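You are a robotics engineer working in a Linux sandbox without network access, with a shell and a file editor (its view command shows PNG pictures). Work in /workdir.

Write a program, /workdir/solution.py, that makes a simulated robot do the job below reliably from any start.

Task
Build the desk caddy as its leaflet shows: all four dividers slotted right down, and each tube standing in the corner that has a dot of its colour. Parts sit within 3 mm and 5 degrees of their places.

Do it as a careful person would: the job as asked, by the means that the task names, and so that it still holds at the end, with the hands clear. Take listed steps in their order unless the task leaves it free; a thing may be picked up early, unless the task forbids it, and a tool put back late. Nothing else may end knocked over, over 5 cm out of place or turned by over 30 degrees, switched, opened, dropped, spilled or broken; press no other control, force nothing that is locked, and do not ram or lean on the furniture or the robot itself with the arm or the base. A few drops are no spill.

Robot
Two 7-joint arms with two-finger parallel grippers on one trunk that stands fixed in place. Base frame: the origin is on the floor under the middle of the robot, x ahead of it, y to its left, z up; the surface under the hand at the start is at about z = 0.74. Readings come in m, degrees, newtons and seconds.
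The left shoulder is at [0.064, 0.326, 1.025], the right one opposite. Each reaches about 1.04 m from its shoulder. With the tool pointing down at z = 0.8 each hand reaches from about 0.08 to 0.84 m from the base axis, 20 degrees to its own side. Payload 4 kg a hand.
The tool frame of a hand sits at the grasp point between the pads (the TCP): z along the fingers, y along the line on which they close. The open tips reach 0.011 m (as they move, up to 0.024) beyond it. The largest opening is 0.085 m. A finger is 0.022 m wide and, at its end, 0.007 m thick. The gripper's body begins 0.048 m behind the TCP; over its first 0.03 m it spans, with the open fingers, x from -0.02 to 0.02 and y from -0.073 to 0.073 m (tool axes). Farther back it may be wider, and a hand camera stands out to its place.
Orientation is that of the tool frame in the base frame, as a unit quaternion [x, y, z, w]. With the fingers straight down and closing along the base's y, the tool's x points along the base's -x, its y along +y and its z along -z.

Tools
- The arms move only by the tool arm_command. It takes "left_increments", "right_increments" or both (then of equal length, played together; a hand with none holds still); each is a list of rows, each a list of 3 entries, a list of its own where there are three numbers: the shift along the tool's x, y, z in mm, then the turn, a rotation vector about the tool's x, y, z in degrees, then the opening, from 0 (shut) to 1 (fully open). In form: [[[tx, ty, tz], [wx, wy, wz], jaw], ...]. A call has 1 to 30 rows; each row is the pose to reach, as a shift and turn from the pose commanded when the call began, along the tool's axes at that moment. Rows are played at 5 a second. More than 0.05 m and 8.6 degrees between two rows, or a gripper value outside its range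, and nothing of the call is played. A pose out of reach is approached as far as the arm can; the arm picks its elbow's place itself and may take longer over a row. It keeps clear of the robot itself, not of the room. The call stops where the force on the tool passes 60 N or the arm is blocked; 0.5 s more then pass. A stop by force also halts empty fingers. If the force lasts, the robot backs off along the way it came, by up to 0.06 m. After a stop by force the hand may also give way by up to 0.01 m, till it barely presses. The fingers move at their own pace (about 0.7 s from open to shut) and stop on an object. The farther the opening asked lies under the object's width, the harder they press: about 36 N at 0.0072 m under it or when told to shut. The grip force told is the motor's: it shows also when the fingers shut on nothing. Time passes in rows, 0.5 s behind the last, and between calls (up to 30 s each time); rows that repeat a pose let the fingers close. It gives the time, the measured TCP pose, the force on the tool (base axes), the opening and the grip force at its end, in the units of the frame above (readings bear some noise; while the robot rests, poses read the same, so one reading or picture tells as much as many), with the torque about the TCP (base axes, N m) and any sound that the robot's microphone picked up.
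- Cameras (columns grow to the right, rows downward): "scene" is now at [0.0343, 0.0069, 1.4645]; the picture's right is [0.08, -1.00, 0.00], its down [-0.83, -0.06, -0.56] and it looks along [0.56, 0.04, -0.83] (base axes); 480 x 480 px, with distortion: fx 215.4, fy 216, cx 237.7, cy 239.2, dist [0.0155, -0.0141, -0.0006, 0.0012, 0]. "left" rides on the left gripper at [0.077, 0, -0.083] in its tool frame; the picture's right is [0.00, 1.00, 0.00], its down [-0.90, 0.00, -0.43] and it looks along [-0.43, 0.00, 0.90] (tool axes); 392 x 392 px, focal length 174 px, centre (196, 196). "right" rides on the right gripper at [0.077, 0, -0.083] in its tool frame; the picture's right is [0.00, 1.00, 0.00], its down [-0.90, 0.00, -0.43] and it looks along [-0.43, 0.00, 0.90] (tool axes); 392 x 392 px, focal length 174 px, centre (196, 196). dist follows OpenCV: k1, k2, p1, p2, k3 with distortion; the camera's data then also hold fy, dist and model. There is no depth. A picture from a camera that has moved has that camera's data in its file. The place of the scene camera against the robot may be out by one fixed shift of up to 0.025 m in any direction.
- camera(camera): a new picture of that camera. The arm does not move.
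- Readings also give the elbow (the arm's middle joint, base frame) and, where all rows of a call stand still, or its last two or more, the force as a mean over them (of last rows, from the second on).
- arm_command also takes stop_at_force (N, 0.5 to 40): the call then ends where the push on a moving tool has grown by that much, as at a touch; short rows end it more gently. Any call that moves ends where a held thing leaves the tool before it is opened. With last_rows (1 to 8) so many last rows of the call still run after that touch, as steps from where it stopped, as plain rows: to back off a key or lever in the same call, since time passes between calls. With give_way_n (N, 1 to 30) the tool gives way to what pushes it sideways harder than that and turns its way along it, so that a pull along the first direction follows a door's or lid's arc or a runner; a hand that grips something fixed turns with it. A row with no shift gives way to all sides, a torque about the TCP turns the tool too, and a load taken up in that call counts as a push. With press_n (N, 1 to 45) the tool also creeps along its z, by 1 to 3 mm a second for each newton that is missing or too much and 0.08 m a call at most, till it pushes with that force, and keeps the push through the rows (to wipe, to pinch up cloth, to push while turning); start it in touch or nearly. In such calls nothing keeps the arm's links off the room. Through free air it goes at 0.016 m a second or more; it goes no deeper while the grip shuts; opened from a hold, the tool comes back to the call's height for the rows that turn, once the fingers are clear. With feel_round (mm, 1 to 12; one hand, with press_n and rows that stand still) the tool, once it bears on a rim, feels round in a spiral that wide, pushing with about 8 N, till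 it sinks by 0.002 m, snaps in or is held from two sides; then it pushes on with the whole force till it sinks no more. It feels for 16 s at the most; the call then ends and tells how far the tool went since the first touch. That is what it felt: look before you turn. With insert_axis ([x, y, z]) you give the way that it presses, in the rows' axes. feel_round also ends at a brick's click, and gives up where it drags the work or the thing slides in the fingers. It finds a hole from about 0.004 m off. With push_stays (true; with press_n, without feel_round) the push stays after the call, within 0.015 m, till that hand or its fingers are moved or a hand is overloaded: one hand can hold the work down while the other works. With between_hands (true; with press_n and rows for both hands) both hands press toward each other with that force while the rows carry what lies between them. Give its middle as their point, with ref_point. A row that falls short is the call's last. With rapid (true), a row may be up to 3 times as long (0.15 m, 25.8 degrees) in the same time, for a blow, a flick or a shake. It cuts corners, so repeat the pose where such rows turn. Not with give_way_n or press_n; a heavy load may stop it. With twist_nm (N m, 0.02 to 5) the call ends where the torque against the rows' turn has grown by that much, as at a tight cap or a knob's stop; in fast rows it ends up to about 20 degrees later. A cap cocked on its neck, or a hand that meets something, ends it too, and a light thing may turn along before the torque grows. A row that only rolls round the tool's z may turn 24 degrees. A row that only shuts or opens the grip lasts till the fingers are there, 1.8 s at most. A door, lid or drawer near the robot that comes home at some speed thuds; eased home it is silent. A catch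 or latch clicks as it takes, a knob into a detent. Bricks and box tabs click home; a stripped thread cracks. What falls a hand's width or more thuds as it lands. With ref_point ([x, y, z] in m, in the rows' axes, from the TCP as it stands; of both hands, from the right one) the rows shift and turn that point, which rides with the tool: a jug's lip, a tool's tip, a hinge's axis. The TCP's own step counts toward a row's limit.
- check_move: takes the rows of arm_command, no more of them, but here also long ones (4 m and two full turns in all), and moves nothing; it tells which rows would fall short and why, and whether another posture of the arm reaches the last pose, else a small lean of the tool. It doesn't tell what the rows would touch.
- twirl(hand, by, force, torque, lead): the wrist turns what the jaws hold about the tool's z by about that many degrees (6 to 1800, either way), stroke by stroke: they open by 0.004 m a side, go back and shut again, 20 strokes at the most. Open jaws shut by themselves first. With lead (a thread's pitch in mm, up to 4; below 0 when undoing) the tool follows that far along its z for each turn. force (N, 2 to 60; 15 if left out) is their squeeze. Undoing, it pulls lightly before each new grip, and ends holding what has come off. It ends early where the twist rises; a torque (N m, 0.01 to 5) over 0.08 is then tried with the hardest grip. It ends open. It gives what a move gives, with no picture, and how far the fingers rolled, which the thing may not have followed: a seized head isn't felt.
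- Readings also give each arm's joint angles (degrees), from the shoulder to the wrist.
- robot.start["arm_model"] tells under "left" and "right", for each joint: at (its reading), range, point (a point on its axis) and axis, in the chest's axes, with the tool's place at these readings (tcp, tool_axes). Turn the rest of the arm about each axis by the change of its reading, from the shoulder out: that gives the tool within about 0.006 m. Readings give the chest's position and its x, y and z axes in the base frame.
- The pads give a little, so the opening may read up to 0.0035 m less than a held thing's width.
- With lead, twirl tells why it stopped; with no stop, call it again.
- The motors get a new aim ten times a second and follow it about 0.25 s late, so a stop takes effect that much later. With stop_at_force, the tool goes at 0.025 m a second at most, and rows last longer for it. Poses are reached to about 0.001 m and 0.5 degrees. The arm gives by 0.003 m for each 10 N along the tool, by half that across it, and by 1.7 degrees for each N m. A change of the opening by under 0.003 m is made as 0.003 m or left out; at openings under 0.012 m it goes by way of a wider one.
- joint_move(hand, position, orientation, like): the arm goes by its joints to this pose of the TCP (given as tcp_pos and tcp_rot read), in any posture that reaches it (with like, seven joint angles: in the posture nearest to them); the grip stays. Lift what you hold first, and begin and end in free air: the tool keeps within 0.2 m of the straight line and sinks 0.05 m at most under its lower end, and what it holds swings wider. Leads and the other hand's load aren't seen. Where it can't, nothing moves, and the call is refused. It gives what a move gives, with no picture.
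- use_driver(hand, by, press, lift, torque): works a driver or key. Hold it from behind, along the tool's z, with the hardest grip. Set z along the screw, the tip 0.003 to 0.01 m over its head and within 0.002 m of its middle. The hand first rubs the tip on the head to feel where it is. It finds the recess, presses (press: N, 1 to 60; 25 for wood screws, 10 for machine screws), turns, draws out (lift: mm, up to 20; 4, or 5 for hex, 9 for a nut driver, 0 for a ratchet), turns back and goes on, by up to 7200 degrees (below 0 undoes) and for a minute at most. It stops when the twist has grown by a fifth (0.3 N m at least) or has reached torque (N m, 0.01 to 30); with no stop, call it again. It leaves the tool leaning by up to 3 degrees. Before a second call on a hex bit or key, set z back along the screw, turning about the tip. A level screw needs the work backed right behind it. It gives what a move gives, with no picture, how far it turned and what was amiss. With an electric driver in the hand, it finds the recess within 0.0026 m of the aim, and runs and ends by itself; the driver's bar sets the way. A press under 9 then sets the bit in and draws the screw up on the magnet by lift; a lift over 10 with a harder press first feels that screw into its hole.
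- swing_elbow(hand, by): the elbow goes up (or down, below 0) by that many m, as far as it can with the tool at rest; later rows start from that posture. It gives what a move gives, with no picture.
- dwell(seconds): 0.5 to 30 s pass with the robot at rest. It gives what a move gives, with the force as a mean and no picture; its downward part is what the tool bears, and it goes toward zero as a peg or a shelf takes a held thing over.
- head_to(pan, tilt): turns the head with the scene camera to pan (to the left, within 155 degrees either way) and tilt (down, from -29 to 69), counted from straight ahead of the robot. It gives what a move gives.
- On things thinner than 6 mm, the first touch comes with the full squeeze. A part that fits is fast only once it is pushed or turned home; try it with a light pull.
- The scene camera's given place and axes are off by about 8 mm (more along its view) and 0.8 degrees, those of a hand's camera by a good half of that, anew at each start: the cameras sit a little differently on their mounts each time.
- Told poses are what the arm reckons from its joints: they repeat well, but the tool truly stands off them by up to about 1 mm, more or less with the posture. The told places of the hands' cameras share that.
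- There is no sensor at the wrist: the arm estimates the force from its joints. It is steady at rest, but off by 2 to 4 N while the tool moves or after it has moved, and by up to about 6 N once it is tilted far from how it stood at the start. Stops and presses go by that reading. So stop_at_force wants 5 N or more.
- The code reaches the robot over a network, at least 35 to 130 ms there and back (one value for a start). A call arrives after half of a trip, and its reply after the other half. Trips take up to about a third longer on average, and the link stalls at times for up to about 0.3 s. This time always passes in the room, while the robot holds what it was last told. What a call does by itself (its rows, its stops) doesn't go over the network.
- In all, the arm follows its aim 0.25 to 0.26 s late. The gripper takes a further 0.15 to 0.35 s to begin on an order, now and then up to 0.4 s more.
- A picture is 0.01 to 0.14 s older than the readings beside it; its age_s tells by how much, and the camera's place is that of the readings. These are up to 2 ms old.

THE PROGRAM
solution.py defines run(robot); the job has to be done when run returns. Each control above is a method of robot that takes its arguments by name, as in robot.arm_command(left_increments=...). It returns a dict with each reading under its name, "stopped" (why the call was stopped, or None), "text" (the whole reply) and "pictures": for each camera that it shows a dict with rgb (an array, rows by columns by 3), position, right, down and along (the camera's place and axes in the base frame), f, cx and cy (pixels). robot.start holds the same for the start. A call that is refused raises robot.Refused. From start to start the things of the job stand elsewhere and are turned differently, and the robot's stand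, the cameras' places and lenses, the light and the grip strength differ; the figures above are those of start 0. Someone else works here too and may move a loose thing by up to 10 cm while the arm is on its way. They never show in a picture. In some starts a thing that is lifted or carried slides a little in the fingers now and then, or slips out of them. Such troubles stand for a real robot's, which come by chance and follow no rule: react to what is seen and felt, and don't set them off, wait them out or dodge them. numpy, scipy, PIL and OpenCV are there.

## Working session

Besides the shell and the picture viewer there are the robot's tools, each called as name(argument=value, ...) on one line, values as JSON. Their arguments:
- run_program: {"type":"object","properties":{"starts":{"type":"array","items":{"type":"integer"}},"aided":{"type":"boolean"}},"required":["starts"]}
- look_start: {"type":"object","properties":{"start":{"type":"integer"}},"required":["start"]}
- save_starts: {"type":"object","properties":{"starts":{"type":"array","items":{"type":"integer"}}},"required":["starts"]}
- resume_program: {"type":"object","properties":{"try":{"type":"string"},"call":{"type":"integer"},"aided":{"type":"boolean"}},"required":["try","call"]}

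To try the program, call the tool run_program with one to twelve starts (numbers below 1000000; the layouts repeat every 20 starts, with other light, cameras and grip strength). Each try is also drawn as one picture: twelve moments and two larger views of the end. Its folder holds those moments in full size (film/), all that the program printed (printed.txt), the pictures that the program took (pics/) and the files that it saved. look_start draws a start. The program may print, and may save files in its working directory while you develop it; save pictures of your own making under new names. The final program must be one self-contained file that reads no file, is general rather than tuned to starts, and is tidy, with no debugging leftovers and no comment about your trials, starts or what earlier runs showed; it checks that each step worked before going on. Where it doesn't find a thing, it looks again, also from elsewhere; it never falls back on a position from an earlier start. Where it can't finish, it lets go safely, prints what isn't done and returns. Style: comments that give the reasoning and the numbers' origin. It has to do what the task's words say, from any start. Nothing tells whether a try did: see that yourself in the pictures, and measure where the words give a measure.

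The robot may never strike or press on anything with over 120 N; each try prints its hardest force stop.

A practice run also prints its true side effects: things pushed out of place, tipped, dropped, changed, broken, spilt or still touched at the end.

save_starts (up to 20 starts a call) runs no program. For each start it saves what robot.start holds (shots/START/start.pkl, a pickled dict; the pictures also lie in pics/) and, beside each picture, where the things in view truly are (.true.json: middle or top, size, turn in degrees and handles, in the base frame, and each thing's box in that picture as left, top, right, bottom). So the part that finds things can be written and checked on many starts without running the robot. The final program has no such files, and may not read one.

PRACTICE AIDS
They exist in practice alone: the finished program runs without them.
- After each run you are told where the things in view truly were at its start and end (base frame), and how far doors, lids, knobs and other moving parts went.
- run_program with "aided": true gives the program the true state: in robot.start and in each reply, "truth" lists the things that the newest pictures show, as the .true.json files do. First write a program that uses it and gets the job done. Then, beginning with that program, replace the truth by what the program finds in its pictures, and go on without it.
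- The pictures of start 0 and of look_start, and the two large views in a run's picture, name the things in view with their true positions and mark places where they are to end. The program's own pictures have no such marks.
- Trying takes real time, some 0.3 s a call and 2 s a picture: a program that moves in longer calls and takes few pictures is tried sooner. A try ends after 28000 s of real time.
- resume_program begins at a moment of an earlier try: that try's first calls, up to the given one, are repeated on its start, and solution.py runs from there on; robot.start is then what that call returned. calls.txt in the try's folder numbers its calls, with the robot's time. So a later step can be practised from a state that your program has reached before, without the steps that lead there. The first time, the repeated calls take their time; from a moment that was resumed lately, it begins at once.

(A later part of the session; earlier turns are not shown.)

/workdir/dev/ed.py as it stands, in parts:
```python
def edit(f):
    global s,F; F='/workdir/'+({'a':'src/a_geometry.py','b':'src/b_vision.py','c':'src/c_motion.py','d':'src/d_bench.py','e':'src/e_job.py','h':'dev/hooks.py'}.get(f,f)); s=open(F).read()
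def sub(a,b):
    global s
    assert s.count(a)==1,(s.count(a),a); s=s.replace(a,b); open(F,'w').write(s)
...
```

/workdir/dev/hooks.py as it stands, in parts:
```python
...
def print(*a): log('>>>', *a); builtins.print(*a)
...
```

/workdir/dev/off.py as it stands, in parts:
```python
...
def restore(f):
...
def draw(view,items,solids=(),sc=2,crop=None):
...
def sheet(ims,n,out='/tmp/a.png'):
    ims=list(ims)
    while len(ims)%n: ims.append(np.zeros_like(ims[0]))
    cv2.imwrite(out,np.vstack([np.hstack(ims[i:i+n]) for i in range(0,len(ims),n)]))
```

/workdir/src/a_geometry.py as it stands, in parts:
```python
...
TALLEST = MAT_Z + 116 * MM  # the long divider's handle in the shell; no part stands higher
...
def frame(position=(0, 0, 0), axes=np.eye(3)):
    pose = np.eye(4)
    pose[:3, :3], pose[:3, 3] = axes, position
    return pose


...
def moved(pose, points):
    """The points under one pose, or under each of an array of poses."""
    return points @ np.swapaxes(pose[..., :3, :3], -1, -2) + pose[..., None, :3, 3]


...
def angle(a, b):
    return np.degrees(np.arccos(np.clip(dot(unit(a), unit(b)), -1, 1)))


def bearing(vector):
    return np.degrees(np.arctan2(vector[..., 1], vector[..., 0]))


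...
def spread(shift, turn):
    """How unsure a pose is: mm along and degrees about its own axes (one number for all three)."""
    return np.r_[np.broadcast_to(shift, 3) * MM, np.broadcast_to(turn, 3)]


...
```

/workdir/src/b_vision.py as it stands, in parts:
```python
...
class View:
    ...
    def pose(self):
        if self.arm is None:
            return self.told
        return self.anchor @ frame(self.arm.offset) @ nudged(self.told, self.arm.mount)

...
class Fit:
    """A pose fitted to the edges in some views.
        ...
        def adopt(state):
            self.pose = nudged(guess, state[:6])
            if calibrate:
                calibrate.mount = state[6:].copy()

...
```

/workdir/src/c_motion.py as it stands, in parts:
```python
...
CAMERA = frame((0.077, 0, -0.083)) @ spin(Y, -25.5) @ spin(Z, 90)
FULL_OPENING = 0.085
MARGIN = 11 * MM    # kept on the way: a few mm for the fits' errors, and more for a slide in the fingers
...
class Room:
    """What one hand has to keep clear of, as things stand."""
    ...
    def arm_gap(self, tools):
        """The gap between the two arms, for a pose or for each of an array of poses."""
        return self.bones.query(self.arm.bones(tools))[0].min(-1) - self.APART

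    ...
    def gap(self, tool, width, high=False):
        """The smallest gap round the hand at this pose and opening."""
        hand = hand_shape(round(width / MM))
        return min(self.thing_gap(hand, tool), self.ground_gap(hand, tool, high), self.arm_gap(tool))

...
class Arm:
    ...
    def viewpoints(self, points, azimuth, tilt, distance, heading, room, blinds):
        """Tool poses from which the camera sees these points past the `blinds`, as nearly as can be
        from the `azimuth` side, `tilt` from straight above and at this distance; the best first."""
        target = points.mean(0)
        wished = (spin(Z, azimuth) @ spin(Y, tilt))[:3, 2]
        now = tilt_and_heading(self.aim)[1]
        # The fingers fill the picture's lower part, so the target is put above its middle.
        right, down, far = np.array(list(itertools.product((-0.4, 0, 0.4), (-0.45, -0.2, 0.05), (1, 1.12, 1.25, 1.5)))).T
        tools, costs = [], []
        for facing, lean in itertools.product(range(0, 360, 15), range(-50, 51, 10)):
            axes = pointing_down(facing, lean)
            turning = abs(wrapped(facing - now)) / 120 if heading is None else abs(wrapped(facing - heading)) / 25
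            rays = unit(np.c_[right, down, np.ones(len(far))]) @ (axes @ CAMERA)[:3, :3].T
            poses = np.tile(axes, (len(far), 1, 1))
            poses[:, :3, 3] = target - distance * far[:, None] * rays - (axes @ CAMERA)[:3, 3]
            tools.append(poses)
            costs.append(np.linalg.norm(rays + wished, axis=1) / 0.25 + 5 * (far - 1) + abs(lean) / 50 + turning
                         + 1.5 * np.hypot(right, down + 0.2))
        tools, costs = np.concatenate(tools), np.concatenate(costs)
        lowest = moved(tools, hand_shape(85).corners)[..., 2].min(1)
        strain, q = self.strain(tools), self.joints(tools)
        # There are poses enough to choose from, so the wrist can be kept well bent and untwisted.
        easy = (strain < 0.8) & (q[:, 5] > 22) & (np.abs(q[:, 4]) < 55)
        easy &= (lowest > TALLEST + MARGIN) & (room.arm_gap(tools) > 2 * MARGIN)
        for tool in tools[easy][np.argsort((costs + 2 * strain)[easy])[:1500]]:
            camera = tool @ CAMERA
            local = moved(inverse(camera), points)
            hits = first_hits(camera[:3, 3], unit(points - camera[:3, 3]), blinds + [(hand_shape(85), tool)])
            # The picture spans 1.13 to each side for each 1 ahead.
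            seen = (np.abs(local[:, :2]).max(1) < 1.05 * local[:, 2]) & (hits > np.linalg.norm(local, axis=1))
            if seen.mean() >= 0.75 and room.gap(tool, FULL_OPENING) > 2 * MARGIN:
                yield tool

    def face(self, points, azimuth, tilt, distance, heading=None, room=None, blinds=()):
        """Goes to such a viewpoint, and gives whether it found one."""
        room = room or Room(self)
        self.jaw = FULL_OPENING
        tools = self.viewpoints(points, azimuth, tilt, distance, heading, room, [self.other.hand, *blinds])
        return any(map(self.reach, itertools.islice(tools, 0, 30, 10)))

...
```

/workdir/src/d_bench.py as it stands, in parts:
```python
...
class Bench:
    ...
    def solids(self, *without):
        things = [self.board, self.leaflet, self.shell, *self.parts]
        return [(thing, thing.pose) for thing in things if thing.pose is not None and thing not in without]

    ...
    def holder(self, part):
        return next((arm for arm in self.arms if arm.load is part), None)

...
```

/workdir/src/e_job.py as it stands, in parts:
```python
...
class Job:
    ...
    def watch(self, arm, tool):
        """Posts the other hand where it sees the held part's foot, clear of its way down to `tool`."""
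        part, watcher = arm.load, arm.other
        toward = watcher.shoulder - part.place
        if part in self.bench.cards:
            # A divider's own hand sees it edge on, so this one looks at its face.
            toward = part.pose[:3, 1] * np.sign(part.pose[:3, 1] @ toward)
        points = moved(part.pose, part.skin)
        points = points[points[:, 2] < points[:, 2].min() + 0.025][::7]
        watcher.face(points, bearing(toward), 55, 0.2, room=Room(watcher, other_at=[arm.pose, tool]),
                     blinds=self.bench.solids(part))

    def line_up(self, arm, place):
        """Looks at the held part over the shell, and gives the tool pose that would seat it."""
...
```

```bash
cd /workdir; cat dev/brief.sh dev/off.py dev/ed.py; ls runs | tail -10; grep -n "green" runs/025_start26/log.txt | head -5; awk '/PLAN green/{f=1} f' runs/025_start26/log.txt | cut -c1-210 | head -30
```

```text
#!/bin/bash
# brief.sh run-dirs: the log without the lines that went well
for d in "$@"; do echo "== $d"; awk '
/refit/ { for(i=1;i<=NF;i++) if($i=="m"){m=$(i+1)}; if (m+0>=0.55) next }
/shut True|lower True|  watch |  swing |\] F\[/{next}
/  touch / { if ($0 ~ /\(7,\) \{\}/ && $0 ~ / [0-9]\.[0-9 ]?\] \(7/) next }
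/PLAN (short|long)|TO insert/ { if ($0 !~ /pinch/ && ENVIRON["ALL"]=="") next }
/search  /{ if ($0 !~ /m 0\.[0-6]/) next }
/^ +[0-9]+ +[0-9]+    (short|long|yellow|blue|purple|green)/{next}
/survey \[/ { if ($0 ~ /missing \[\]/) next }
/no route|no view/ { if (++nr > 8) next }
{print}' $d/log.txt | cut -c1-${W:-170} | head -${N:-45}; done
import sys,pickle,time,json,glob,numpy as np,cv2
exec(''.join(open(f).read() for f in sorted(glob.glob('/workdir/src/*.py'))))
np.set_printoptions(precision=2,suppress=True,linewidth=220)
def show(p): return None if p is None else np.r_[p[:3, 3] * 1000, Rotation.from_matrix(p[:3, :3]).as_rotvec(degrees=True)].round(1)
def restore(f):
    d=pickle.load(open(f,'rb')); s=d['state']
    class R: start=s['readings']; Refused=KeyError
    b=Bench(R)
    for t in [b.board,b.leaflet,b.shell,*b.parts]: t.pose=s['things'].get(t.name,s['things'].get('mat'))
    for a,o in zip(b.arms,s.get('offsets',[])): a.offset=o; a.aim=a.pose
    for a,m in zip(b.arms,s['mounts']): a.mount=m if m.ndim==1 else step_between(np.eye(4),m)
    b.missing={p:s['last'][p.name] for p in b.parts if p.name in s['last']}; b.dots=s['dots']
    b.named={p.name:p for p in b.parts}; b.seated={b.named[n]:v for n,v in s.get('seated',{}).items()}
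    for a,(l,h,j) in zip(b.arms,s.get('loads',[])): a.load=b.named.get(l); a.hold=h; a.jaw=j
    V=[]
    for v in d['views']:
        w=View(dict(rgb=v['rgb'],position=v['told'][:3,3],right=v['told'][:3,0],down=v['told'][:3,1],along=v['told'][:3,2],f=v['focal'][0],fy=v['focal'][1],cx=v['middle'][0]+.5,cy=v['middle'][1]+.5),[(hand_shape(w if 0<=w<=85 else 85),p) for w,p in v['hands']],{a.name:a for a in b.arms}.get(v['arm']))
        w.anchor=v['anchor']; w.truth=v.get('truth') or []; V.append(w)
    return b,V,d
def draw(view,items,solids=(),sc=2,crop=None):
    im=cv2.resize(view.rgb.clip(0,255).astype(np.uint8),None,fx=sc,fy=sc,interpolation=cv2.INTER_CUBIC)
    for th,pose in items:
        if pose is None: continue
        try: e=view.find_edges(th,pose,1.5,[s for s in solids if s[0] is not th])
        except AttributeError:
            for p in view.pixels(moved(inverse(view.pose)@pose,th.corners)): cv2.circle(im,tuple(int(x) for x in np.clip((p+.5)*sc,-9999,9999)),2,(0,255,255),-1)
            continue
        if not e: continue
        px=view.pixels(moved(inverse(view.pose)@pose,e[0]))
        for p,f,c in zip(px,e[1],e[3]):
            ok=c>0.5 and np.linalg.norm(p-f)<1
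            cv2.circle(im,tuple(int(x) for x in (p+.5)*sc),1,(0,255,0) if ok else (255,0,0),-1)
    if crop is not None:
        c,n=crop; p=view.pixels(moved(inverse(view.pose),c[None]))[0]*sc
        im=cv2.getRectSubPix(im,(n,n),(float(round(p[0])),float(round(p[1]))))
    return im[...,::-1]
def sheet(ims,n,out='/tmp/a.png'):
    ims=list(ims)
    while len(ims)%n: ims.append(np.zeros_like(ims[0]))
    cv2.imwrite(out,np.vstack([np.hstack(ims[i:i+n]) for i in range(0,len(ims),n)]))
def edit(f):
    global s,F; F='/workdir/'+({'a':'src/a_geometry.py','b':'src/b_vision.py','c':'src/c_motion.py','d':'src/d_bench.py','e':'src/e_job.py','h':'dev/hooks.py'}.get(f,f)); s=open(F).read()
def sub(a,b):
    global s
    assert s.count(a)==1,(s.count(a),a); s=s.replace(a,b); open(F,'w').write(s)
def between(a,b,new):
    global s
    assert s.count(a)==1,(s.count(a),a)
    i=s.index(a); j=s.index(b,i) if b else len(s); s=s[:i]+new+s[j:]; open(F,'w').write(s)
023_start17
024_start8
025_start20
025_start26
025_start29
025_start32
025_start34
025_start35
025_start36
025_start47
8:  110   13     search  green tube 10 ('m 0.88 n 121', array([ 492.8, -410.5,  760.1,  -68.9,   68.7,   69.7]), 'err [ 0.8 -0.5 -0.9] rel [ 0.8 -0.7 -0.9] yaw -5.0 tilt 90 (fit 90.0 89.3)')
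16:  110   13    green tube err [ 0.8 -0.5 -0.9] rel [ 0.8 -0.7 -0.9] yaw -5.0 tilt 90 (fit 90.0 89.3)
88:  491   31 PLAN green tube right  cost 0.0 [ 492.7 -384.6  767.4] h90 tilt(-29,-0)
89:  503   31     refit fetch d34 green tube m 0.69 n 66 [-1.5  0.6  1.4 -0.   0.3 -0. ] err [0.2 0.9 0.6] rel [1.3 0.6 0.6] yaw -5.0 tilt 90 (fit 90.2 89.6)
94:  530   32     refit line_up d35 green tube m 0.83 n 50 [ 1.8 -0.  -1.7 -0.1 -3.6 -0. ] err [ 1.2  1.4 -1. ] rel [ 2.3  1.2 -1. ] yaw 180.0 tilt 180 (fit -0.1 3.7)
  491   31 PLAN green tube right  cost 0.0 [ 492.7 -384.6  767.4] h90 tilt(-29,-0)
  503   31     refit fetch d34 green tube m 0.69 n 66 [-1.5  0.6  1.4 -0.   0.3 -0. ] err [0.2 0.9 0.6] rel [1.3 0.6 0.6] yaw -5.0 tilt 90 (fit 90.2 89.6)
  509   31     shut True 0.0413 13.1 [0.4, 1.6, 1.1]
  510   31   TO insert [470.8 116.8 818.5] h0 tilt(0,-60)
  528   32     swing left [ -8.  36. -31.  86.   9.  65.  98.] [ -4.  35. -24.  86.   4.  64. 102.] 1.0 s None
  528   32     watch left [525.5 195.7 923.1] h-120 tilt(-9,5) eye [ 15.  26. 198.]
  530   32     refit line_up d35 green tube m 0.83 n 50 [ 1.8 -0.  -1.7 -0.1 -3.6 -0. ] err [ 1.2  1.4 -1. ] rel [ 2.3  1.2 -1. ] yaw 180.0 tilt 180 (fit -0.1 3.7)
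  533   33     refit line_up d36 green tube m 0.75 n 61 [-1.2 -0.3  0.1  0.2  1.5 -0. ] err [ 0.1  0.9 -0.4] rel [ 1.2  0.7 -0.4] yaw 180.0 tilt 176 (fit 0.1 1.7)
  536   33     refit line_up d37 green tube m 0.86 n 48 [ 2.1  0.   0.1 -0.2 -3.2  0. ] err [ 1.8  0.9 -0.1] rel [ 2.9  0.7 -0.1] yaw 180.0 tilt 178 (fit -0.0 3.3)
  540   34     refit line_up d38 green tube m 0.86 n 48 [ 2.   0.  -0.6 -0.3 -2.9 -0. ] err [ 4.2  0.9 -1. ] rel [ 5.2  0.6 -1. ] yaw -180.0 tilt 175 (fit 0.1 2.9)
  540   34 >>> Setback: the green tube or the shell has shifted, so the way is planned anew
  540   34        [525. 196. 924.] F[-1. -1.  1.] q[ -4.  35. -24.  86.   4.  64. 102.] [472. 117. 878.] F[2. 0. 0.] q[  76.   46.    9.  101.   80.   45. -137.]
  546   34   TO insert [471.2 120.7 821.7] h-30 tilt(-26,-45)
  555   34     watch left [478.2  20.8 947.2] h90 tilt(10,0) eye [  0. -34. 221.]
  558   34     refit line_up d39 green tube m 0.86 n 48 [-1.2 -0.7  0.1 -0.1  2.   0. ] err [ 2.  -1.7 -0.9] rel [ 3.  -1.9 -0.9] yaw 150.0 tilt 172 (fit -29.9 2.1)
  561   35     refit line_up d40 green tube m 0.86 n 48 [-1.  -0.1  0.8 -0.2  1.7 -0. ] err [ 0.6 -0.8  0.1] rel [ 1.7 -1.1  0.1] yaw 150.0 tilt 174 (fit -30.0 1.7)
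  564   35     refit line_up d41 green tube m 0.86 n 48 [ 2.  -0.2 -0.3  0.1 -3.3 -0.1] err [ 2.3 -2.  -0.2] rel [ 3.4 -2.3 -0.2] yaw 150.0 tilt 175 (fit -30.1 3.0)
  568   35     refit line_up d42 green tube m 0.86 n 48 [-1.3  0.1 -0.7 -0.3  1.8  0. ] err [ 1.6 -1.8 -0.7] rel [ 2.7 -2.  -0.7] yaw 150.0 tilt 172 (fit -30.0 1.7)
  575   36     touch right [-37.8   0.6  27.3] (7,) {} [4.3, -0.1, 2.9]
  578   36     touch right [-37.6   0.6  27.3] (7,) {} [3.9, -0.2, 3.8]
  578   36     lower False from [0.2 0.3] to [-0.1  0.2 40.4] [3.9, -0.2, 3.8] [0.05, 0.74, -0.28] q [  74.   59.    6.   70.   50.   73. -127.]
  581   36     refit line_up d43 green tube m 0.81 n 51 [-1.4 -0.3  0.7  0.1  1.9  0. ] err [ 0.8 -0.8 -0.6] rel [ 1.9 -1.  -0.6] yaw 150.0 tilt 174 (fit -30.0 1.6)
  584   36     refit line_up d44 green tube m 0.86 n 48 [ 2.3 -0.   0.1 -0.  -3.1 -0.1] err [ 2.  -2.4 -0.7] rel [ 3.1 -2.7 -0.7] yaw 150.0 tilt 176 (fit -29.8 3.1)
  588   37     refit line_up d45 green tube m 0.86 n 48 [-1.3 -0.1 -0.4 -0.1  2.  -0. ] err [ 1.5 -1.4 -0.2] rel [ 2.6 -1.6 -0.2] yaw 150.0 tilt 173 (fit -29.8 1.8)
  591   37     refit line_up d46 green tube m 0.76 n 55 [-1.5 -0.1  0.5 -0.1  2.  -0. ] err [-0.1 -1.5 -0.2] rel [ 1.  -1.8 -0.2] yaw 150.0 tilt 175 (fit -29.8 1.8)
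  596   37     touch right [-39.5   0.8  25.7] (7,) {} [2.7, 0.9, 3.9]
  599   37     touch right [-39.4   0.9  25.7] (7,) {} [2.3, 0.8, 3.7]
  599   37     lower False from [ 0.1 -0.3] to [ 0.   0.2 41. ] [2.3, 0.8, 3.7] [0.09, 0.4, -0.13] q [  76.   60.    8.   70.   52.   73. -128.]
  602   37     refit line_up d47 green tube m 0.86 n 48 [ 2.2  0.  -0.3  0.2 -3.2 -0.1] err [ 1.6 -1.9 -0.6] rel [ 2.7 -2.1 -0.6] yaw 150.0 tilt 177 (fit -30.0 3.4)
  606   37     refit line_up d48 green tube m 0.86 n 48 [-1.   0.3  0.2 -0.2  1.6 -0. ] err [ 0.3 -1.8 -0.3] rel [ 1.3 -2.  -0.3] yaw 150.0 tilt 173 (fit -29.9 1.9)
```

```bash
cd /workdir; cat > /tmp/v.py <<'E'
exec(open('/workdir/dev/off.py').read())
ims=[]
for f in ['d35','d38','d39']:
    b,V,d=restore(glob.glob('runs/025_start26/'+f+'*')[0]); p=b.named[d['part']]
    for v in V: ims.append(draw(v,[(p,p.pose)],b.solids(p),sc=2,crop=(p.place,400)))
sheet([ims[i] for i in (0,2,4,1,3,5)],3)
E
python /tmp/v.py; sed -n 1,140p src/b_vision.py
```

```text
# ---------------------------------------------------------------------------------------------
# Pictures, and fitting things to them.

# Colours as (log R/G, log B/G), which shade leaves alone; a camera's cast moves them by some 0.05.
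# "card" is also the table's wood, "grey" the mat and white paper.
COLOURS = {"blue": (-0.42, 0.50), "green": (-0.55, -0.66), "purple": (0.40, 0.63),
           "yellow": (0.21, -1.20), "pink": (0.44, 0.08), "card": (0.23, -0.42), "grey": (-0.03, 0.0)}


def sampled(image, pixels):
    """The image between its pixels, at an array (..., n, 2) of places."""
    flat = np.float32(pixels).reshape(-1, pixels.shape[-2], 2)
    parts = [cv2.remap(image, flat[k:k + 30000], None, cv2.INTER_LINEAR, borderMode=cv2.BORDER_REPLICATE)
             for k in range(0, len(flat), 30000)]   # remap takes under 32768 rows
    return np.concatenate(parts).reshape(pixels.shape[:-1] + image.shape[2:])


def first_hits(eye, rays, solids):
    """How far each ray (unit length) goes before it enters one of the (thing, pose) solids."""
    nearest = np.full(len(rays), np.inf, np.float32)
    for thing, pose in solids:
        start = (eye - pose[:3, 3]) @ pose[:3, :3]
        slope = np.float32(1 / (pose[:3, :3].T @ rays.T + 1e-9))
        for low, high in np.float32(thing.boxes - start):
            a, b = low[:, None] * slope, high[:, None] * slope
            enter, leave = np.minimum(a, b).max(0), np.maximum(a, b).min(0)
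            nearest = np.where((enter > 0) & (enter < leave), np.minimum(nearest, enter), nearest)
    return nearest


class View:
    """A picture, where it was taken from, and the hands as they stood then."""

    def __init__(self, picture, hands, arm=None):
        self.rgb = np.float32(picture["rgb"])
        self.told = frame(picture["position"],
                          np.column_stack([picture[k] for k in ("right", "down", "along")]))
        self.focal = np.array([picture["f"], picture.get("fy", picture["f"])])
        self.middle = np.array([picture["cx"], picture["cy"]]) - 0.5    # as an array index
        self.size = np.array(self.rgb.shape[1::-1])
        self.hands, self.arm = hands, arm
        self.anchor = np.eye(4)     # a correction for this one picture
        self.maps, self.depths = {}, {}

    @property
    def pose(self):
        if self.arm is None:
            return self.told
        return self.anchor @ frame(self.arm.offset) @ nudged(self.told, self.arm.mount)

    def pixels(self, points):
        """Points in the camera's frame as pixels. Only the scene camera's lens distorts, by
        under a pixel on the table, and that camera serves for rough places alone."""
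        return points[..., :2] / np.maximum(points[..., 2:], MM) * self.focal + self.middle

    def rays(self, pixels):
        slopes = (pixels - self.middle) / self.focal
        return unit(np.c_[slopes, np.ones(len(slopes))]) @ self.pose[:3, :3].T

    def shows(self, pixels, border=3):
        return ((pixels > border) & (pixels < self.size - 1 - border)).all(-1)

    def hides(self, points, solids):
        """Which points (base frame) lie behind a hand or a solid; 2 mm allow for touching."""
        eye = self.pose[:3, 3]
        distance = np.linalg.norm(points - eye, axis=1)
        return first_hits(eye, unit(points - eye), self.hands + solids) < distance - 2 * MM

    def depth_map(self, solids):
        """The distance to the nearest hand or solid, for every second pixel."""
        grid = np.stack(np.meshgrid(*(np.arange(0, n, 2) for n in self.size)), -1)
        rays, depth = self.rays(grid.reshape(-1, 2)), np.inf
        for thing, pose in self.hands + solids:
            key = thing, (inverse(self.pose) @ pose).tobytes()
            if key not in self.depths:
                self.depths[key] = first_hits(self.pose[:3, 3], rays, [(thing, pose)])
            depth = np.minimum(depth, self.depths[key])
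        return depth.reshape(grid.shape[:2])

    def likeness(self, colour):
        """An image that is about 1 higher on this colour than off it."""
        if not self.maps:
            log = np.log(cv2.GaussianBlur(self.rgb, (0, 0), 0.6) + 6)
            chroma = np.dstack([log[..., 0] - log[..., 1], log[..., 2] - log[..., 1]])
            distance = np.array([np.linalg.norm(chroma - np.float32(c), axis=2) for c in COLOURS.values()])
            for k, name in enumerate(COLOURS):
                other = np.delete(distance, k, 0).min(0)
                self.maps[name] = np.clip(2 * other / (other + distance[k]) - 0.5, 0, 1)
            self.maps["light"] = 2 * log.mean(2)
            # The rim is both brighter than the walls and redder than the mat.
            self.maps["rim"] = self.rgb @ np.float32([1, -0.7, 0.2]) / 30
        return self.maps[colour]

    def find_edges(self, thing, pose, reach, solids):
        """Looks across each visible edge point, `reach` pixels each way, for the edge in the
        picture. Gives the points, where the edge is, its normal, and 0 to 1 for how clear it is."""
        to_camera = inverse(self.pose) @ pose
        edges = thing.edges(inverse(to_camera)[:3, 3])
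        if not edges:
            return None
        colours = np.repeat([edge.colour for edge in edges], [len(edge.points) for edge in edges])
        points, along, outward, crease = (
            np.concatenate([np.broadcast_to(edge[k], edge.points.shape) for edge in edges]) for k in (1, 2, 3, 4))
        local = moved(to_camera, points)
        pixels = self.pixels(local)
        tangent = self.pixels(moved(to_camera, points + along * MM)) - pixels
        normal = unit(tangent[:, ::-1] * (1, -1))
        across = ((self.pixels(moved(to_camera, points + outward * MM)) - pixels) * normal).sum(1)
        normal *= np.sign(across)[:, None]
        # An edge that is seen end-on has no sides to tell apart.
        scale = MM * self.focal[0] / np.maximum(local[:, 2], MM)
        keep = (np.linalg.norm(tangent, axis=1) > 0.25 * scale) & (np.abs(across) > 0.12 * scale)
        keep &= self.shows(pixels) & ~self.hides(moved(pose, points), solids)
        if not keep.any():
            return None
        colours, points, crease, pixels, normal = (a[keep] for a in (colours, points, crease, pixels, normal))

        offsets = np.arange(-reach - 3.5, reach + 3.6, 0.5)
        line = pixels[:, None] + offsets[:, None] * normal[:, None]
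        beside = 1.2 * (normal[:, ::-1] * (1, -1))[:, None]
        rgb = sum(sampled(self.rgb, line + k * beside) for k in (-1, 0, 1)) / 3
        like = np.empty(line.shape[:2])
        for colour in set(colours):
            like[colours == colour] = sampled(self.likeness(colour), line[colours == colour])
        # Blur mixes the colours at an edge, so they are read from 1 to 2.5 pixels to each side.
        # Card also meets card, so there a change of shade alone counts for half.
        around = np.lib.stride_tricks.sliding_window_view(like, 11, axis=1)
        inside, outside = around[..., :4].max(2), around[..., 7:].min(2)
        gate = inside - np.where(colours == "card", 0.5, 1)[:, None] * outside
        change = np.linalg.norm(rgb[:, 6:-4] - rgb[:, 4:-6], axis=2)
        offsets = offsets[5:-5]
        contrast = change / (0.12 * rgb[:, 5:-5].max(2) + 5)
        peaks = (change[:, 1:-1] >= change[:, :-2]) & (change[:, 1:-1] >= change[:, 2:])
        merit = (peaks * (np.tanh(contrast) * np.clip(gate, 0, 1))[:, 1:-1])
        best = np.argmax(merit * np.exp(-0.5 * (offsets[1:-1] / reach) ** 2), axis=1)
        rows = np.arange(len(best))
        before, top, after = (change[rows, best + k] for k in range(3))
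        vertex = 0.5 * (after - before) / np.maximum(2 * top - before - after, 1e-6)
```

View /tmp/a.png

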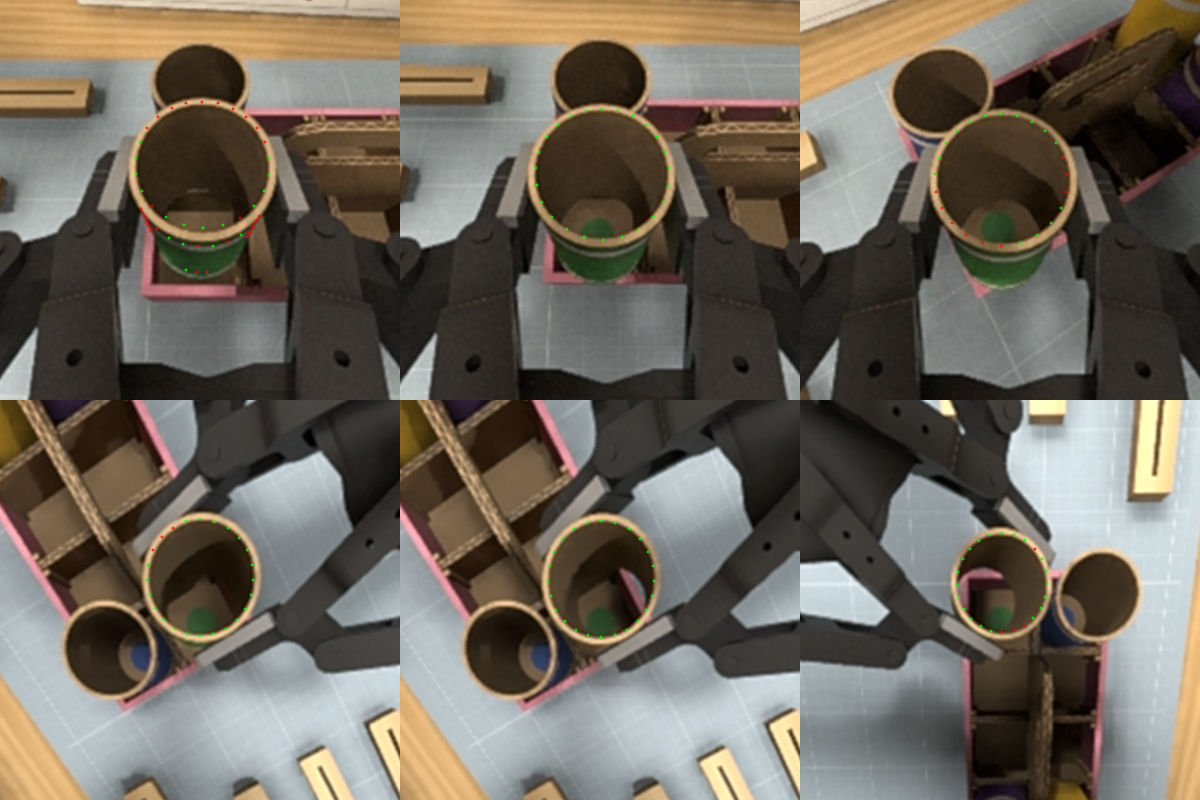

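```bash
cd /workdir; sed -n 140,260p src/b_vision.py; grep -n "class Tube" -A62 src/a_geometry.py; grep -h " watch " runs/025*/log.txt | sed 's/.*eye//' | tr -d '[]' | awk '{h=sqrt($1*$1+$2*$2); printf "%d ", atan2(h,$3)*57.3}'
```

```text
        vertex = 0.5 * (after - before) / np.maximum(2 * top - before - after, 1e-6)
        found = offsets[best + 1] + 0.5 * np.clip(vertex, -0.5, 0.5)
        # With card beyond it too, what was found may be the crease and not the outline.
        to_crease = dot(self.pixels(moved(to_camera, points + crease)) - pixels, normal)
        points = points + crease * ((outside[rows, best + 1] > 0.5) & (abs(found - to_crease) < abs(found)))[:, None]
        return points, pixels + found[:, None] * normal, normal, np.clip(merit[rows, best] / 0.35, 0, 1)


class Fit:
    """A pose fitted to the edges in some views.

    `unsure` holds the pose to its first guess (see spread; 0 fixes a direction). The camera mount
    of the arm given as `calibrate` is fitted along with it. `support` is the share of the visible
    outline that the pictures bear out, `worst` that share in the view that bears it out least, and
    `seen` the number of visible outline points.
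    """
    MOUNT_UNSURE = spread(5, 0.6)   # from the task

    def __init__(self, thing, guess, views, solids, unsure, reaches=(5, 3, 2, 1.5), calibrate=None):
        sigma = np.r_[unsure, self.MOUNT_UNSURE * bool(calibrate)]
        state = np.r_[np.zeros(6), calibrate.mount if calibrate else np.zeros(6)]
        free = np.flatnonzero(sigma)
        self.pose, self.support, self.worst, self.seen = guess, 0, 0, 0

        def adopt(state):
            self.pose = nudged(guess, state[:6])
            if calibrate:
                calibrate.mount = state[6:].copy()

        def misses(state):
            adopt(state)
            return np.concatenate([dot(view.pixels(moved(inverse(view.pose) @ self.pose, points)) - found, normal)
                                   for view, (points, found, normal, _) in marks])

        for reach in reaches:
            marks = [(view, view.find_edges(thing, self.pose, reach, solids)) for view in views]
            marks = [(view, edges) for view, edges in marks if edges]
            if not marks:
                self.support = self.worst = self.seen = 0
                return
            clear = np.concatenate([edges[3] for _, edges in marks])
            miss = misses(state)
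            slopes = np.column_stack([(misses(state + 0.01 * change) - miss) / 0.01
                                      for change in np.diag(sigma)[free]])
            # Blur makes a thing look up to half a pixel fatter or thinner all round. Left out, that
            # would be taken for distance, above all on a divider that is seen edge on.
            owner = np.repeat(np.arange(len(marks)), [len(edges[3]) for _, edges in marks])
            slopes = np.c_[slopes, 0.5 * np.eye(len(marks))[owner]]
            strayed = np.r_[state[free] / sigma[free], np.zeros(len(marks))]
            step = np.zeros(len(strayed))
            for _ in range(6):
                # Cauchy weights shed wrong edges. Neighbouring points err alike, so each counts
                # as if it were good to a pixel only.
                weight = clear / (1 + ((miss + slopes @ step) / (0.3 * reach)) ** 2)
                normal = slopes.T @ (weight[:, None] * slopes) + np.eye(len(step))
                step = -np.linalg.solve(normal, slopes.T @ (weight * miss) + strayed)
            state[free] += step[:len(free)] * sigma[free]
            adopt(state)
            agreed = clear * (np.abs(miss + slopes @ step) < 1.2)
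            self.support, self.seen = agreed.mean(), len(agreed)
            # A view of few points says little, so 20 average ones are counted in with each.
            self.worst = ((np.bincount(owner, agreed) + 20 * self.support) / (np.bincount(owner) + 20)).min()

    @property
    def merit(self):
        """The support, marked down where little of the outline is in sight."""
        return self.support * self.seen / (self.seen + 8)


class Search:
    """Finds a thing roughly by trying many poses; a subclass scores them."""

    def __init__(self, views, solids):
        self.views = views
        self.depths = [view.depth_map(solids) for view in views]

    def sights(self, poses, points):
        """For each view: the points' pixels under each pose, also as indices, and which are in sight."""
        world = np.float32(np.tensordot(poses[:, :3], np.c_[points, np.ones(len(points))], (2, 1)))
        world = np.ascontiguousarray(world.transpose(1, 0, 2)).reshape(3, -1)
        for view, depth in zip(self.views, self.depths):
            to_camera = np.float32(inverse(view.pose))
            local = (to_camera[:3, :3] @ world + to_camera[:3, 3:]).reshape(3, len(poses), -1)
            x, y = (local[k] / np.maximum(local[2], MM) * float(view.focal[k]) + float(view.middle[k]) for k in (0, 1))
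            column, row = (np.int32(np.clip(at + 0.5, 0, int(size) - 1)) for at, size in zip((x, y), view.size))
            inside = (np.abs(x - column) < 1) & (np.abs(y - row) < 1) & (local[2] > 0)
            visible = inside & ((local ** 2).sum(0) < (depth[row >> 1, column >> 1] + 4 * MM) ** 2)
            yield view, np.dstack([x, y]), (row, column), visible

    def scores(self, poses):
        raise NotImplementedError

    def polished(self, pose, unsure):
        """Climbs the score from this pose by shrinking random steps (base axes)."""
        random = np.random.default_rng(0)
        for scale in (1, 1, 0.7, 0.5, 0.35, 0.25):
            steps = random.normal(size=(120, 6)) * unsure * scale
            poses = np.tile(pose, (len(steps), 1, 1))
            poses[1:, :3, :3] = Rotation.from_rotvec(steps[1:, 3:], degrees=True).as_matrix() @ pose[:3, :3]
            poses[1:, :3, 3] += steps[1:, :3]
            scores = self.scores(poses)
            pose = poses[np.argmax(scores)]
        return pose, scores.max()

    def best(self, poses, unsure, count=1, apart=0.03):
        """The `count` best (pose, score) among these poses, polished and `apart` from each other."""
        scores = np.concatenate([[]] + [self.scores(poses[k:k + 20000]) for k in range(0, len(poses), 20000)])
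        found = []
        while len(found) < count and np.isfinite(scores).any():
            pose = np.float64(poses[np.argmax(scores)])
            scores[np.linalg.norm(poses[:, :3, 3] - pose[:3, 3], axis=1) < apart] = -np.inf
            found.append(self.polished(pose, unsure))
        return sorted(found, key=lambda entry: -entry[1])


class ColourSearch(Search):
    """Scores a pose by how well the probes, (points, colour, weight) each, land on their colours."""

    def __init__(self, probes, views, solids):
        super().__init__(views, solids)
        self.probes = probes
303:class Tube(Thing):
304-    """A paper tube; its frame is its middle, z along it. Both ends are alike."""
305-    RADIUS, BORE = 21 * MM, 19 * MM
306-    BAND = 8 * MM, 13 * MM      # a white band lies this far from each end
307-    symmetries = np.array([spin(X, flip) @ spin(Z, turn) for flip in (0, 180) for turn in range(0, 360, 15)])
308-    unsure = spread(3, (3, 3, 0))
309-
310-    def __init__(self, colour, height):
311-        self.colour, self.height = colour, height
312-        steps = np.radians([20, 45, 70])
313-        super().__init__(colour + " tube", [box(22 * np.cos(a), 22 * np.sin(a), height / MM / 2)
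314-                                            for a in steps])
315-        # Any point near the axis shows the tube's colour from the side, whichever side that is.
316-        axis = [(x, y, z * height) for x, y in ((14 * MM, 0), (-14 * MM, 0), (0, 14 * MM), (0, -14 * MM))
317-                for z in (-0.28, 0, 0.28)]
318-        around = [p for z in (-0.25, 0.25) for p in self.ring(np.arange(0, 360, 60), z * height, 30 * MM)]
319-        ends = [(0, 0, s * (height / 2 + 14 * MM)) for s in (-1, 1)]
320-        self.probes = [(np.array(axis), colour, 1), (np.array(around + ends), colour, -0.6)]
321-
322-    @staticmethod
323-    def ring(degrees, z, radius):
324-        turns = np.radians(degrees)
325-        return np.c_[radius * np.cos(turns), radius * np.sin(turns), np.full(len(turns), z)]
326-
327-    @functools.cached_property
328-    def skin(self):
329-        levels = np.linspace(-self.height / 2, self.height / 2, 2 + int(self.height / (6 * MM)))
330-        return np.concatenate([self.ring(np.arange(0, 360, 15), z, self.RADIUS) for z in levels])
331-
332-    def edges(self, eye):
333-        def arc(colour, degrees, z, radius, outward):
334-            radial = self.ring(degrees, 0, 1)
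335-            out = outward[0] * radial + outward[1] * Z
336-            return Edge(colour, self.ring(degrees, z, radius), np.cross(Z, radial), out)
337-
338-        # The side that is seen lies within `seen` degrees of the eye's bearing.
339-        toward = bearing(eye)
340-        seen = np.degrees(np.arccos(min(1, self.RADIUS / np.hypot(eye[0], eye[1]))))
341-        near = toward + np.linspace(-0.8, 0.8, 9) * seen
342-        edges = []
343-        for end in (-1, 1):
344-            z = end * self.height / 2
345-            distance = np.linalg.norm(eye - z * Z)
346-            # The strip beyond the band blurs away where it looks narrower than 0.03 rad (5 pixels).
347-            stripes = [(self.BAND[1], 1), (self.BAND[0], -1), (0, 1)]
348-            if self.BAND[0] * (np.hypot(eye[0], eye[1]) - self.RADIUS) / distance ** 2 < 0.03:
349-                stripes = stripes[:1]
350-            if seen > 30:
351-                edges += [arc(self.colour, near, z - end * inset, self.RADIUS, (0, end * side))
352-                           for inset, side in stripes]
353-            if end * (eye[2] - z) > 0.4 * distance:
354-                edges.append(arc("light", np.arange(0, 360, 15), z, self.BORE, (-1, 0)))
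355-        if seen > 30:
356-            levels = np.arange(-self.height / 2 + 16 * MM, self.height / 2 - 15 * MM, 4 * MM)
357-            for side in (-1, 1):
358-                radial = self.ring(np.full(len(levels), toward + side * seen), 0, 1)
359-                edges.append(Edge(self.colour, radial * self.RADIUS + levels[:, None] * Z, Z, radial))
360-        return edges
361-
362-
363-def tip_reach(width):
364-    """How far the fingertips stand beyond the TCP: 24 mm shut, 11 mm open, on a 57 mm link."""
365-    link = 57.15 * MM
54 54 54 38 34 34 34 34 58 54 58 38 34 34 34 8 8 4 15 8 54 54 58 38 27 40 34 42 58 58 54 33 34 34 34 34 54 54 54 38 34 34 34 58 54 54 54 38 38 28 34 34 34 64 54 58 58 33 27 34 34 38 54 58 54 34 34 34 34 34 1 
```

```bash
cd /workdir; cat > /tmp/v.py <<'E'
exec(open('/workdir/dev/off.py').read())
for f in ['025_start26/d35','025_start26/d39']:
    b,V,d=restore(glob.glob('runs/'+f+'*')[0]); part=b.named[d['part']]
    arm=b.holder(part); w=arm.other; w.aim=w.rest
    tool=frame(-Job.HOVER*Z)@arm.pose
    points = moved(part.pose, part.skin)
    points = points[points[:, 2] < points[:, 2].min() + 0.025][::7]
    room=Room(w, other_at=[arm.pose, tool])
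    for toward in (w.shoulder-part.place, arm.pose[:3,1]*np.sign(arm.pose[:3,1]@(w.shoulder-part.place))):
        out=[]
        for t in w.viewpoints(points,bearing(toward),55,0.2,None,room,[arm.hand,*b.solids(part)]):
            e=(t@CAMERA)[:3,3]-points.mean(0); out.append((round(angle(e,Z)),round(bearing(e)),round(np.linalg.norm(e)*1000)))
        print(round(bearing(toward)),len(out),out[:12],[ (i,o) for i,o in enumerate(out) if o[0]>25][:10])
E
python /tmp/v.py
```

```text
152 304 [(9, 60, 200), (6, 45, 200), (9, 45, 200), (19, 60, 200), (6, 60, 224), (1, -120, 224), (9, 75, 224), (1, -135, 224), (4, -150, 224), (27, 56, 200), (14, 0, 250), (9, 60, 224)] [(9, (27, 56, 200)), (19, (48, 74, 224)), (20, (57, 86, 224)), (27, (35, 65, 224)), (32, (54, 90, 250)), (33, (57, 101, 250)), (34, (48, 91, 224)), (36, (43, 72, 224)), (37, (34, 60, 250)), (38, (48, 89, 250))]
90 398 [(57, 86, 224), (54, 90, 250), (48, 74, 224), (54, 80, 200), (52, 88, 250), (58, 90, 250), (54, 85, 224), (52, 77, 224), (57, 86, 250), (51, 75, 224), (61, 80, 224), (61, 70, 224)] [(0, (57, 86, 224)), (1, (54, 90, 250)), (2, (48, 74, 224)), (3, (54, 80, 200)), (4, (52, 88, 250)), (5, (58, 90, 250)), (6, (54, 85, 224)), (7, (52, 77, 224)), (8, (57, 86, 250)), (9, (51, 75, 224))]
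152 230 [(9, -90, 224), (20, -27, 200), (19, 45, 200), (20, -12, 200), (22, -53, 200), (20, -57, 224), (22, -38, 200), (20, -42, 224), (20, -33, 200), (6, 45, 250), (20, -48, 200), (22, -23, 200)] [(38, (28, -30, 250)), (46, (28, -45, 250)), (49, (48, 76, 250)), (50, (38, -45, 224)), (51, (52, 58, 250)), (54, (70, 83, 250)), (56, (43, -78, 224)), (60, (61, 70, 250)), (61, (43, 57, 250)), (68, (35, -70, 250))]
-120 281 [(43, -78, 224), (43, -117, 250), (43, -93, 250), (38, -90, 250), (43, -102, 250), (48, -75, 224), (22, -53, 200), (20, -57, 224), (35, -70, 250), (38, -75, 250), (43, -72, 224), (43, -87, 250)] [(0, (43, -78, 224)), (1, (43, -117, 250)), (2, (43, -93, 250)), (3, (38, -90, 250)), (4, (43, -102, 250)), (5, (48, -75, 224)), (8, (35, -70, 250)), (9, (38, -75, 250)), (10, (43, -72, 224)), (11, (43, -87, 250))]
```

```bash
cd /workdir; cat > /tmp/e.py <<'E'
exec(open('/workdir/dev/ed.py').read())
edit('b')
sub("""    outline that the pictures bear out, `worst` that share in the view that bears it out least, and
    `seen` the number of visible outline points.
""","""    outline that the pictures bear out, `worst` that share in the view that bears it out least,
    `seen` the number of visible outline points, and `doubt` what is left of `unsure`.
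""")
sub("""        self.pose, self.support, self.worst, self.seen = guess, 0, 0, 0
""","""        self.pose, self.support, self.worst, self.seen, self.doubt = guess, 0, 0, 0, sigma
""")
sub("""            adopt(state)
            agreed =""","""            adopt(state)
            self.doubt = np.zeros(len(sigma))
            self.doubt[free] = np.sqrt(np.diag(np.linalg.inv(normal)))[:len(free)] * sigma[free]
            agreed =""")
edit('c')
sub("""        tools, costs = [], []
        for facing""","""        tools, costs = [], []
        for facing""")
sub("""            seen = (np.abs(local[:, :2]).max(1) < 1.05 * local[:, 2]) & (hits > np.linalg.norm(local, axis=1))
            if seen.mean() >= 0.75 and room.gap(tool, FULL_OPENING) > 2 * MARGIN:""","""            seen = (np.abs(local[:, :2]).max(1) < 1.05 * local[:, 2]) & (hits > np.linalg.norm(local, axis=1))
            if seen.mean() >= 0.75 and room.gap(tool, FULL_OPENING) > 2 * MARGIN:""")
sub("""        easy &= (lowest > TALLEST + MARGIN) & (room.arm_gap(tools) > 2 * MARGIN)
""","""        easy &= (lowest > TALLEST + MARGIN) & (room.arm_gap(tools) > 2 * MARGIN)
        # Another side will do, but a look from above is no stand-in for one from the side.
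        easy &= angle((tools @ CAMERA)[:, :3, 3] - target, Z) > tilt - 30
""")
edit('e')
sub("""        toward = watcher.shoulder - part.place
        if part in self.bench.cards:
            # A divider's own hand sees it edge on, so this one looks at its face.
            toward = part.pose[:3, 1] * np.sign(part.pose[:3, 1] @ toward)
""","""        # The part can swing about the line of the pads, which its own hand sees least of all.
        toward = tool[:3, 1] * np.sign(tool[:3, 1] @ (watcher.shoulder - part.place))
""")
E
python /tmp/e.py; cat > /tmp/v.py <<'E'
exec(open('/workdir/dev/off.py').read())
for f in sorted(glob.glob('runs/025_start[24][067]/d*line_up.pkl')):
    b,V,d=restore(f); part=b.named[d['part']]
    u=spread((3, 1.5, 3), (1, 3, 1)) if part in b.cards else part.unsure
    a=Fit(part,part.pose,V,b.solids(part),u); o=Fit(part,part.pose,V[:1],b.solids(part),u)
    print(f[9:20],part.name[:6],round(angle(b.holder(part).pose[:3,2],-Z)),'%.2f'%a.merit,(a.doubt[:3]*1000).round(1),a.doubt[3:6].round(1),'own',o.doubt[3:6].round(1))
E
python /tmp/v.py | awk 'NR%2==1' | head -50
```

```text
start20/d04 short  0 0.88 [0.3 0.2 0.3] [0.6 0.5 0.2] own [0.6 2.8 0.3]
start20/d12 short  0 0.92 [0.3 0.1 0.3] [0.6 0.5 0.2] own [0.6 2.8 0.2]
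start20/d34 yellow 0 0.84 [0.2 0.1 0.1] [0.1 0.2 0. ] own [0.2 0.4 0. ]
start20/d42 purple 0 0.77 [0.3 0.2 0.2] [0.3 0.5 0. ] own [0.4 0.7 0. ]
start20/d51 green  0 0.84 [0.3 0.2 0.2] [0.3 0.4 0. ] own [0.3 0.7 0. ]
start26/d05 short  1 0.89 [0.3 0.2 0.3] [0.5 0.4 0.2] own [0.5 2.9 0.2]
start26/d13 short  0 0.91 [0.3 0.2 0.2] [0.5 0.4 0.2] own [0.5 2.9 0.2]
start26/d22 yellow 0 0.87 [0.2 0.1 0.1] [0.1 0.2 0. ] own [0.2 0.4 0. ]
start26/d30 purple 0 0.72 [0.3 0.2 0.2] [0.3 0.5 0. ] own [0.3 0.7 0. ]
start26/d35 green  60 0.71 [0.3 0.8 0.5] [1.2 0.5 0. ] own [1.6 0.7 0. ]
start26/d37 green  58 0.68 [0.3 0.8 0.5] [1.2 0.5 0. ] own [1.4 0.7 0. ]
start26/d39 green  52 0.86 [1.3 1.3 0.7] [2. 2. 0.] own [2.1 2.1 0. ]
start26/d41 green  55 0.73 [1.1 1.2 0.6] [1.8 1.6 0. ] own [1.9 1.8 0. ]
start26/d43 green  54 0.81 [1.2 1.2 0.7] [1.8 1.7 0. ] own [2. 2. 0.]
start26/d45 green  53 0.86 [1.3 1.2 0.7] [1.9 1.9 0. ] own [2. 2. 0.]
start26/d47 green  57 0.72 [0.3 0.9 0.6] [1.5 0.5 0. ] own [1.8 1.6 0. ]
start26/d49 green  55 0.74 [1.1 1.2 0.6] [1.8 1.6 0. ] own [1.9 1.8 0. ]
start26/d51 green  54 0.81 [1.2 1.2 0.7] [1.9 1.7 0. ] own [2.  1.9 0. ]
start26/d53 green  53 0.86 [1.3 1.3 0.7] [1.9 1.9 0. ] own [2. 2. 0.]
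start26/d55 green  56 0.73 [1.  1.2 0.6] [1.8 1.6 0. ] own [1.8 1.6 0. ]
start26/d57 green  54 0.80 [1.2 1.2 0.7] [1.8 1.7 0. ] own [2.  1.9 0. ]
start26/d59 green  53 0.86 [1.3 1.2 0.7] [1.9 1.9 0. ] own [2. 2. 0.]
start26/d61 green  52 0.86 [1.3 1.3 0.7] [1.9 1.9 0. ] own [2.1 2.1 0. ]
start26/d63 green  55 0.72 [1.2 1.2 1.1] [1.8 1.7 0. ] own [1.8 1.7 0. ]
start26/d65 green  52 0.83 [1.5 1.3 1.4] [2.1 2.1 0. ] own [2.1 2.1 0. ]
start26/d67 green  55 0.83 [1.4 1.3 1.2] [2.  1.9 0. ] own [1.9 1.9 0. ]
start26/d69 green  51 0.82 [1.5 1.4 1.5] [2.1 2.2 0. ] own [2.1 2.2 0. ]
start26/d71 green  53 0.84 [1.4 1.3 1.4] [2. 2. 0.] own [2. 2. 0.]
start26/d73 green  55 0.78 [1.3 1.2 1.1] [1.9 1.8 0. ] own [1.9 1.8 0. ]
start26/d75 green  52 0.82 [1.5 1.4 1.4] [2.1 2.1 0. ] own [2.1 2.1 0. ]
start26/d77 green  53 0.59 [1.  1.  0.6] [1.6 1.6 0. ] own [1.9 1.9 0. ]
start47/d32 short  10 0.88 [0.3 0.2 0.3] [0.5 0.6 0.3] own [0.6 2.9 0.3]
start47/d52 short  0 0.94 [0.3 0.2 0.3] [0.5 0.5 0.2] own [0.4 2.8 0.2]
start47/d61 long d 1 0.86 [2.5 0.1 2.9] [0.1 2.7 0.1] own [0.1 2.7 0.1]
start47/d64 long d 2 0.80 [2.3 0.1 2.7] [0.1 2.7 0.1] own [0.1 2.7 0.1]
start47/d66 long d 1 0.79 [2.3 0.1 2.7] [0.1 2.7 0.1] own [0.1 2.7 0.1]
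start47/d72 long d 13 0.86 [2.7 0.1 2.8] [0.1 2.8 0.1] own [0.1 2.8 0.1]
start47/d74 long d 13 0.78 [2.7 0.1 2.8] [0.1 2.8 0.1] own [0.1 2.8 0.1]
start47/d76 long d 13 0.81 [2.7 0.1 2.8] [0.1 2.8 0.2] own [0.1 2.8 0.2]
start47/d78 long d 13 0.49 [0.3 0.1 0.3] [0.1 0.3 0.1] own [0.1 2.8 0.1]
start47/d83 yellow 0 0.87 [0.2 0.1 0.1] [0.2 0.2 0. ] own [0.2 0.4 0. ]
start47/d88 blue t 0 0.88 [0.2 0.1 0.2] [0.2 0.2 0. ] own [0.2 0.4 0. ]
start47/d93 purple 0 0.77 [0.3 0.2 0.2] [0.3 0.5 0. ] own [0.4 0.8 0. ]
start47/d98 green  60 0.90 [0.3 0.1 0.1] [0.3 0.5 0. ] own [0.6 1.  0. ]
```

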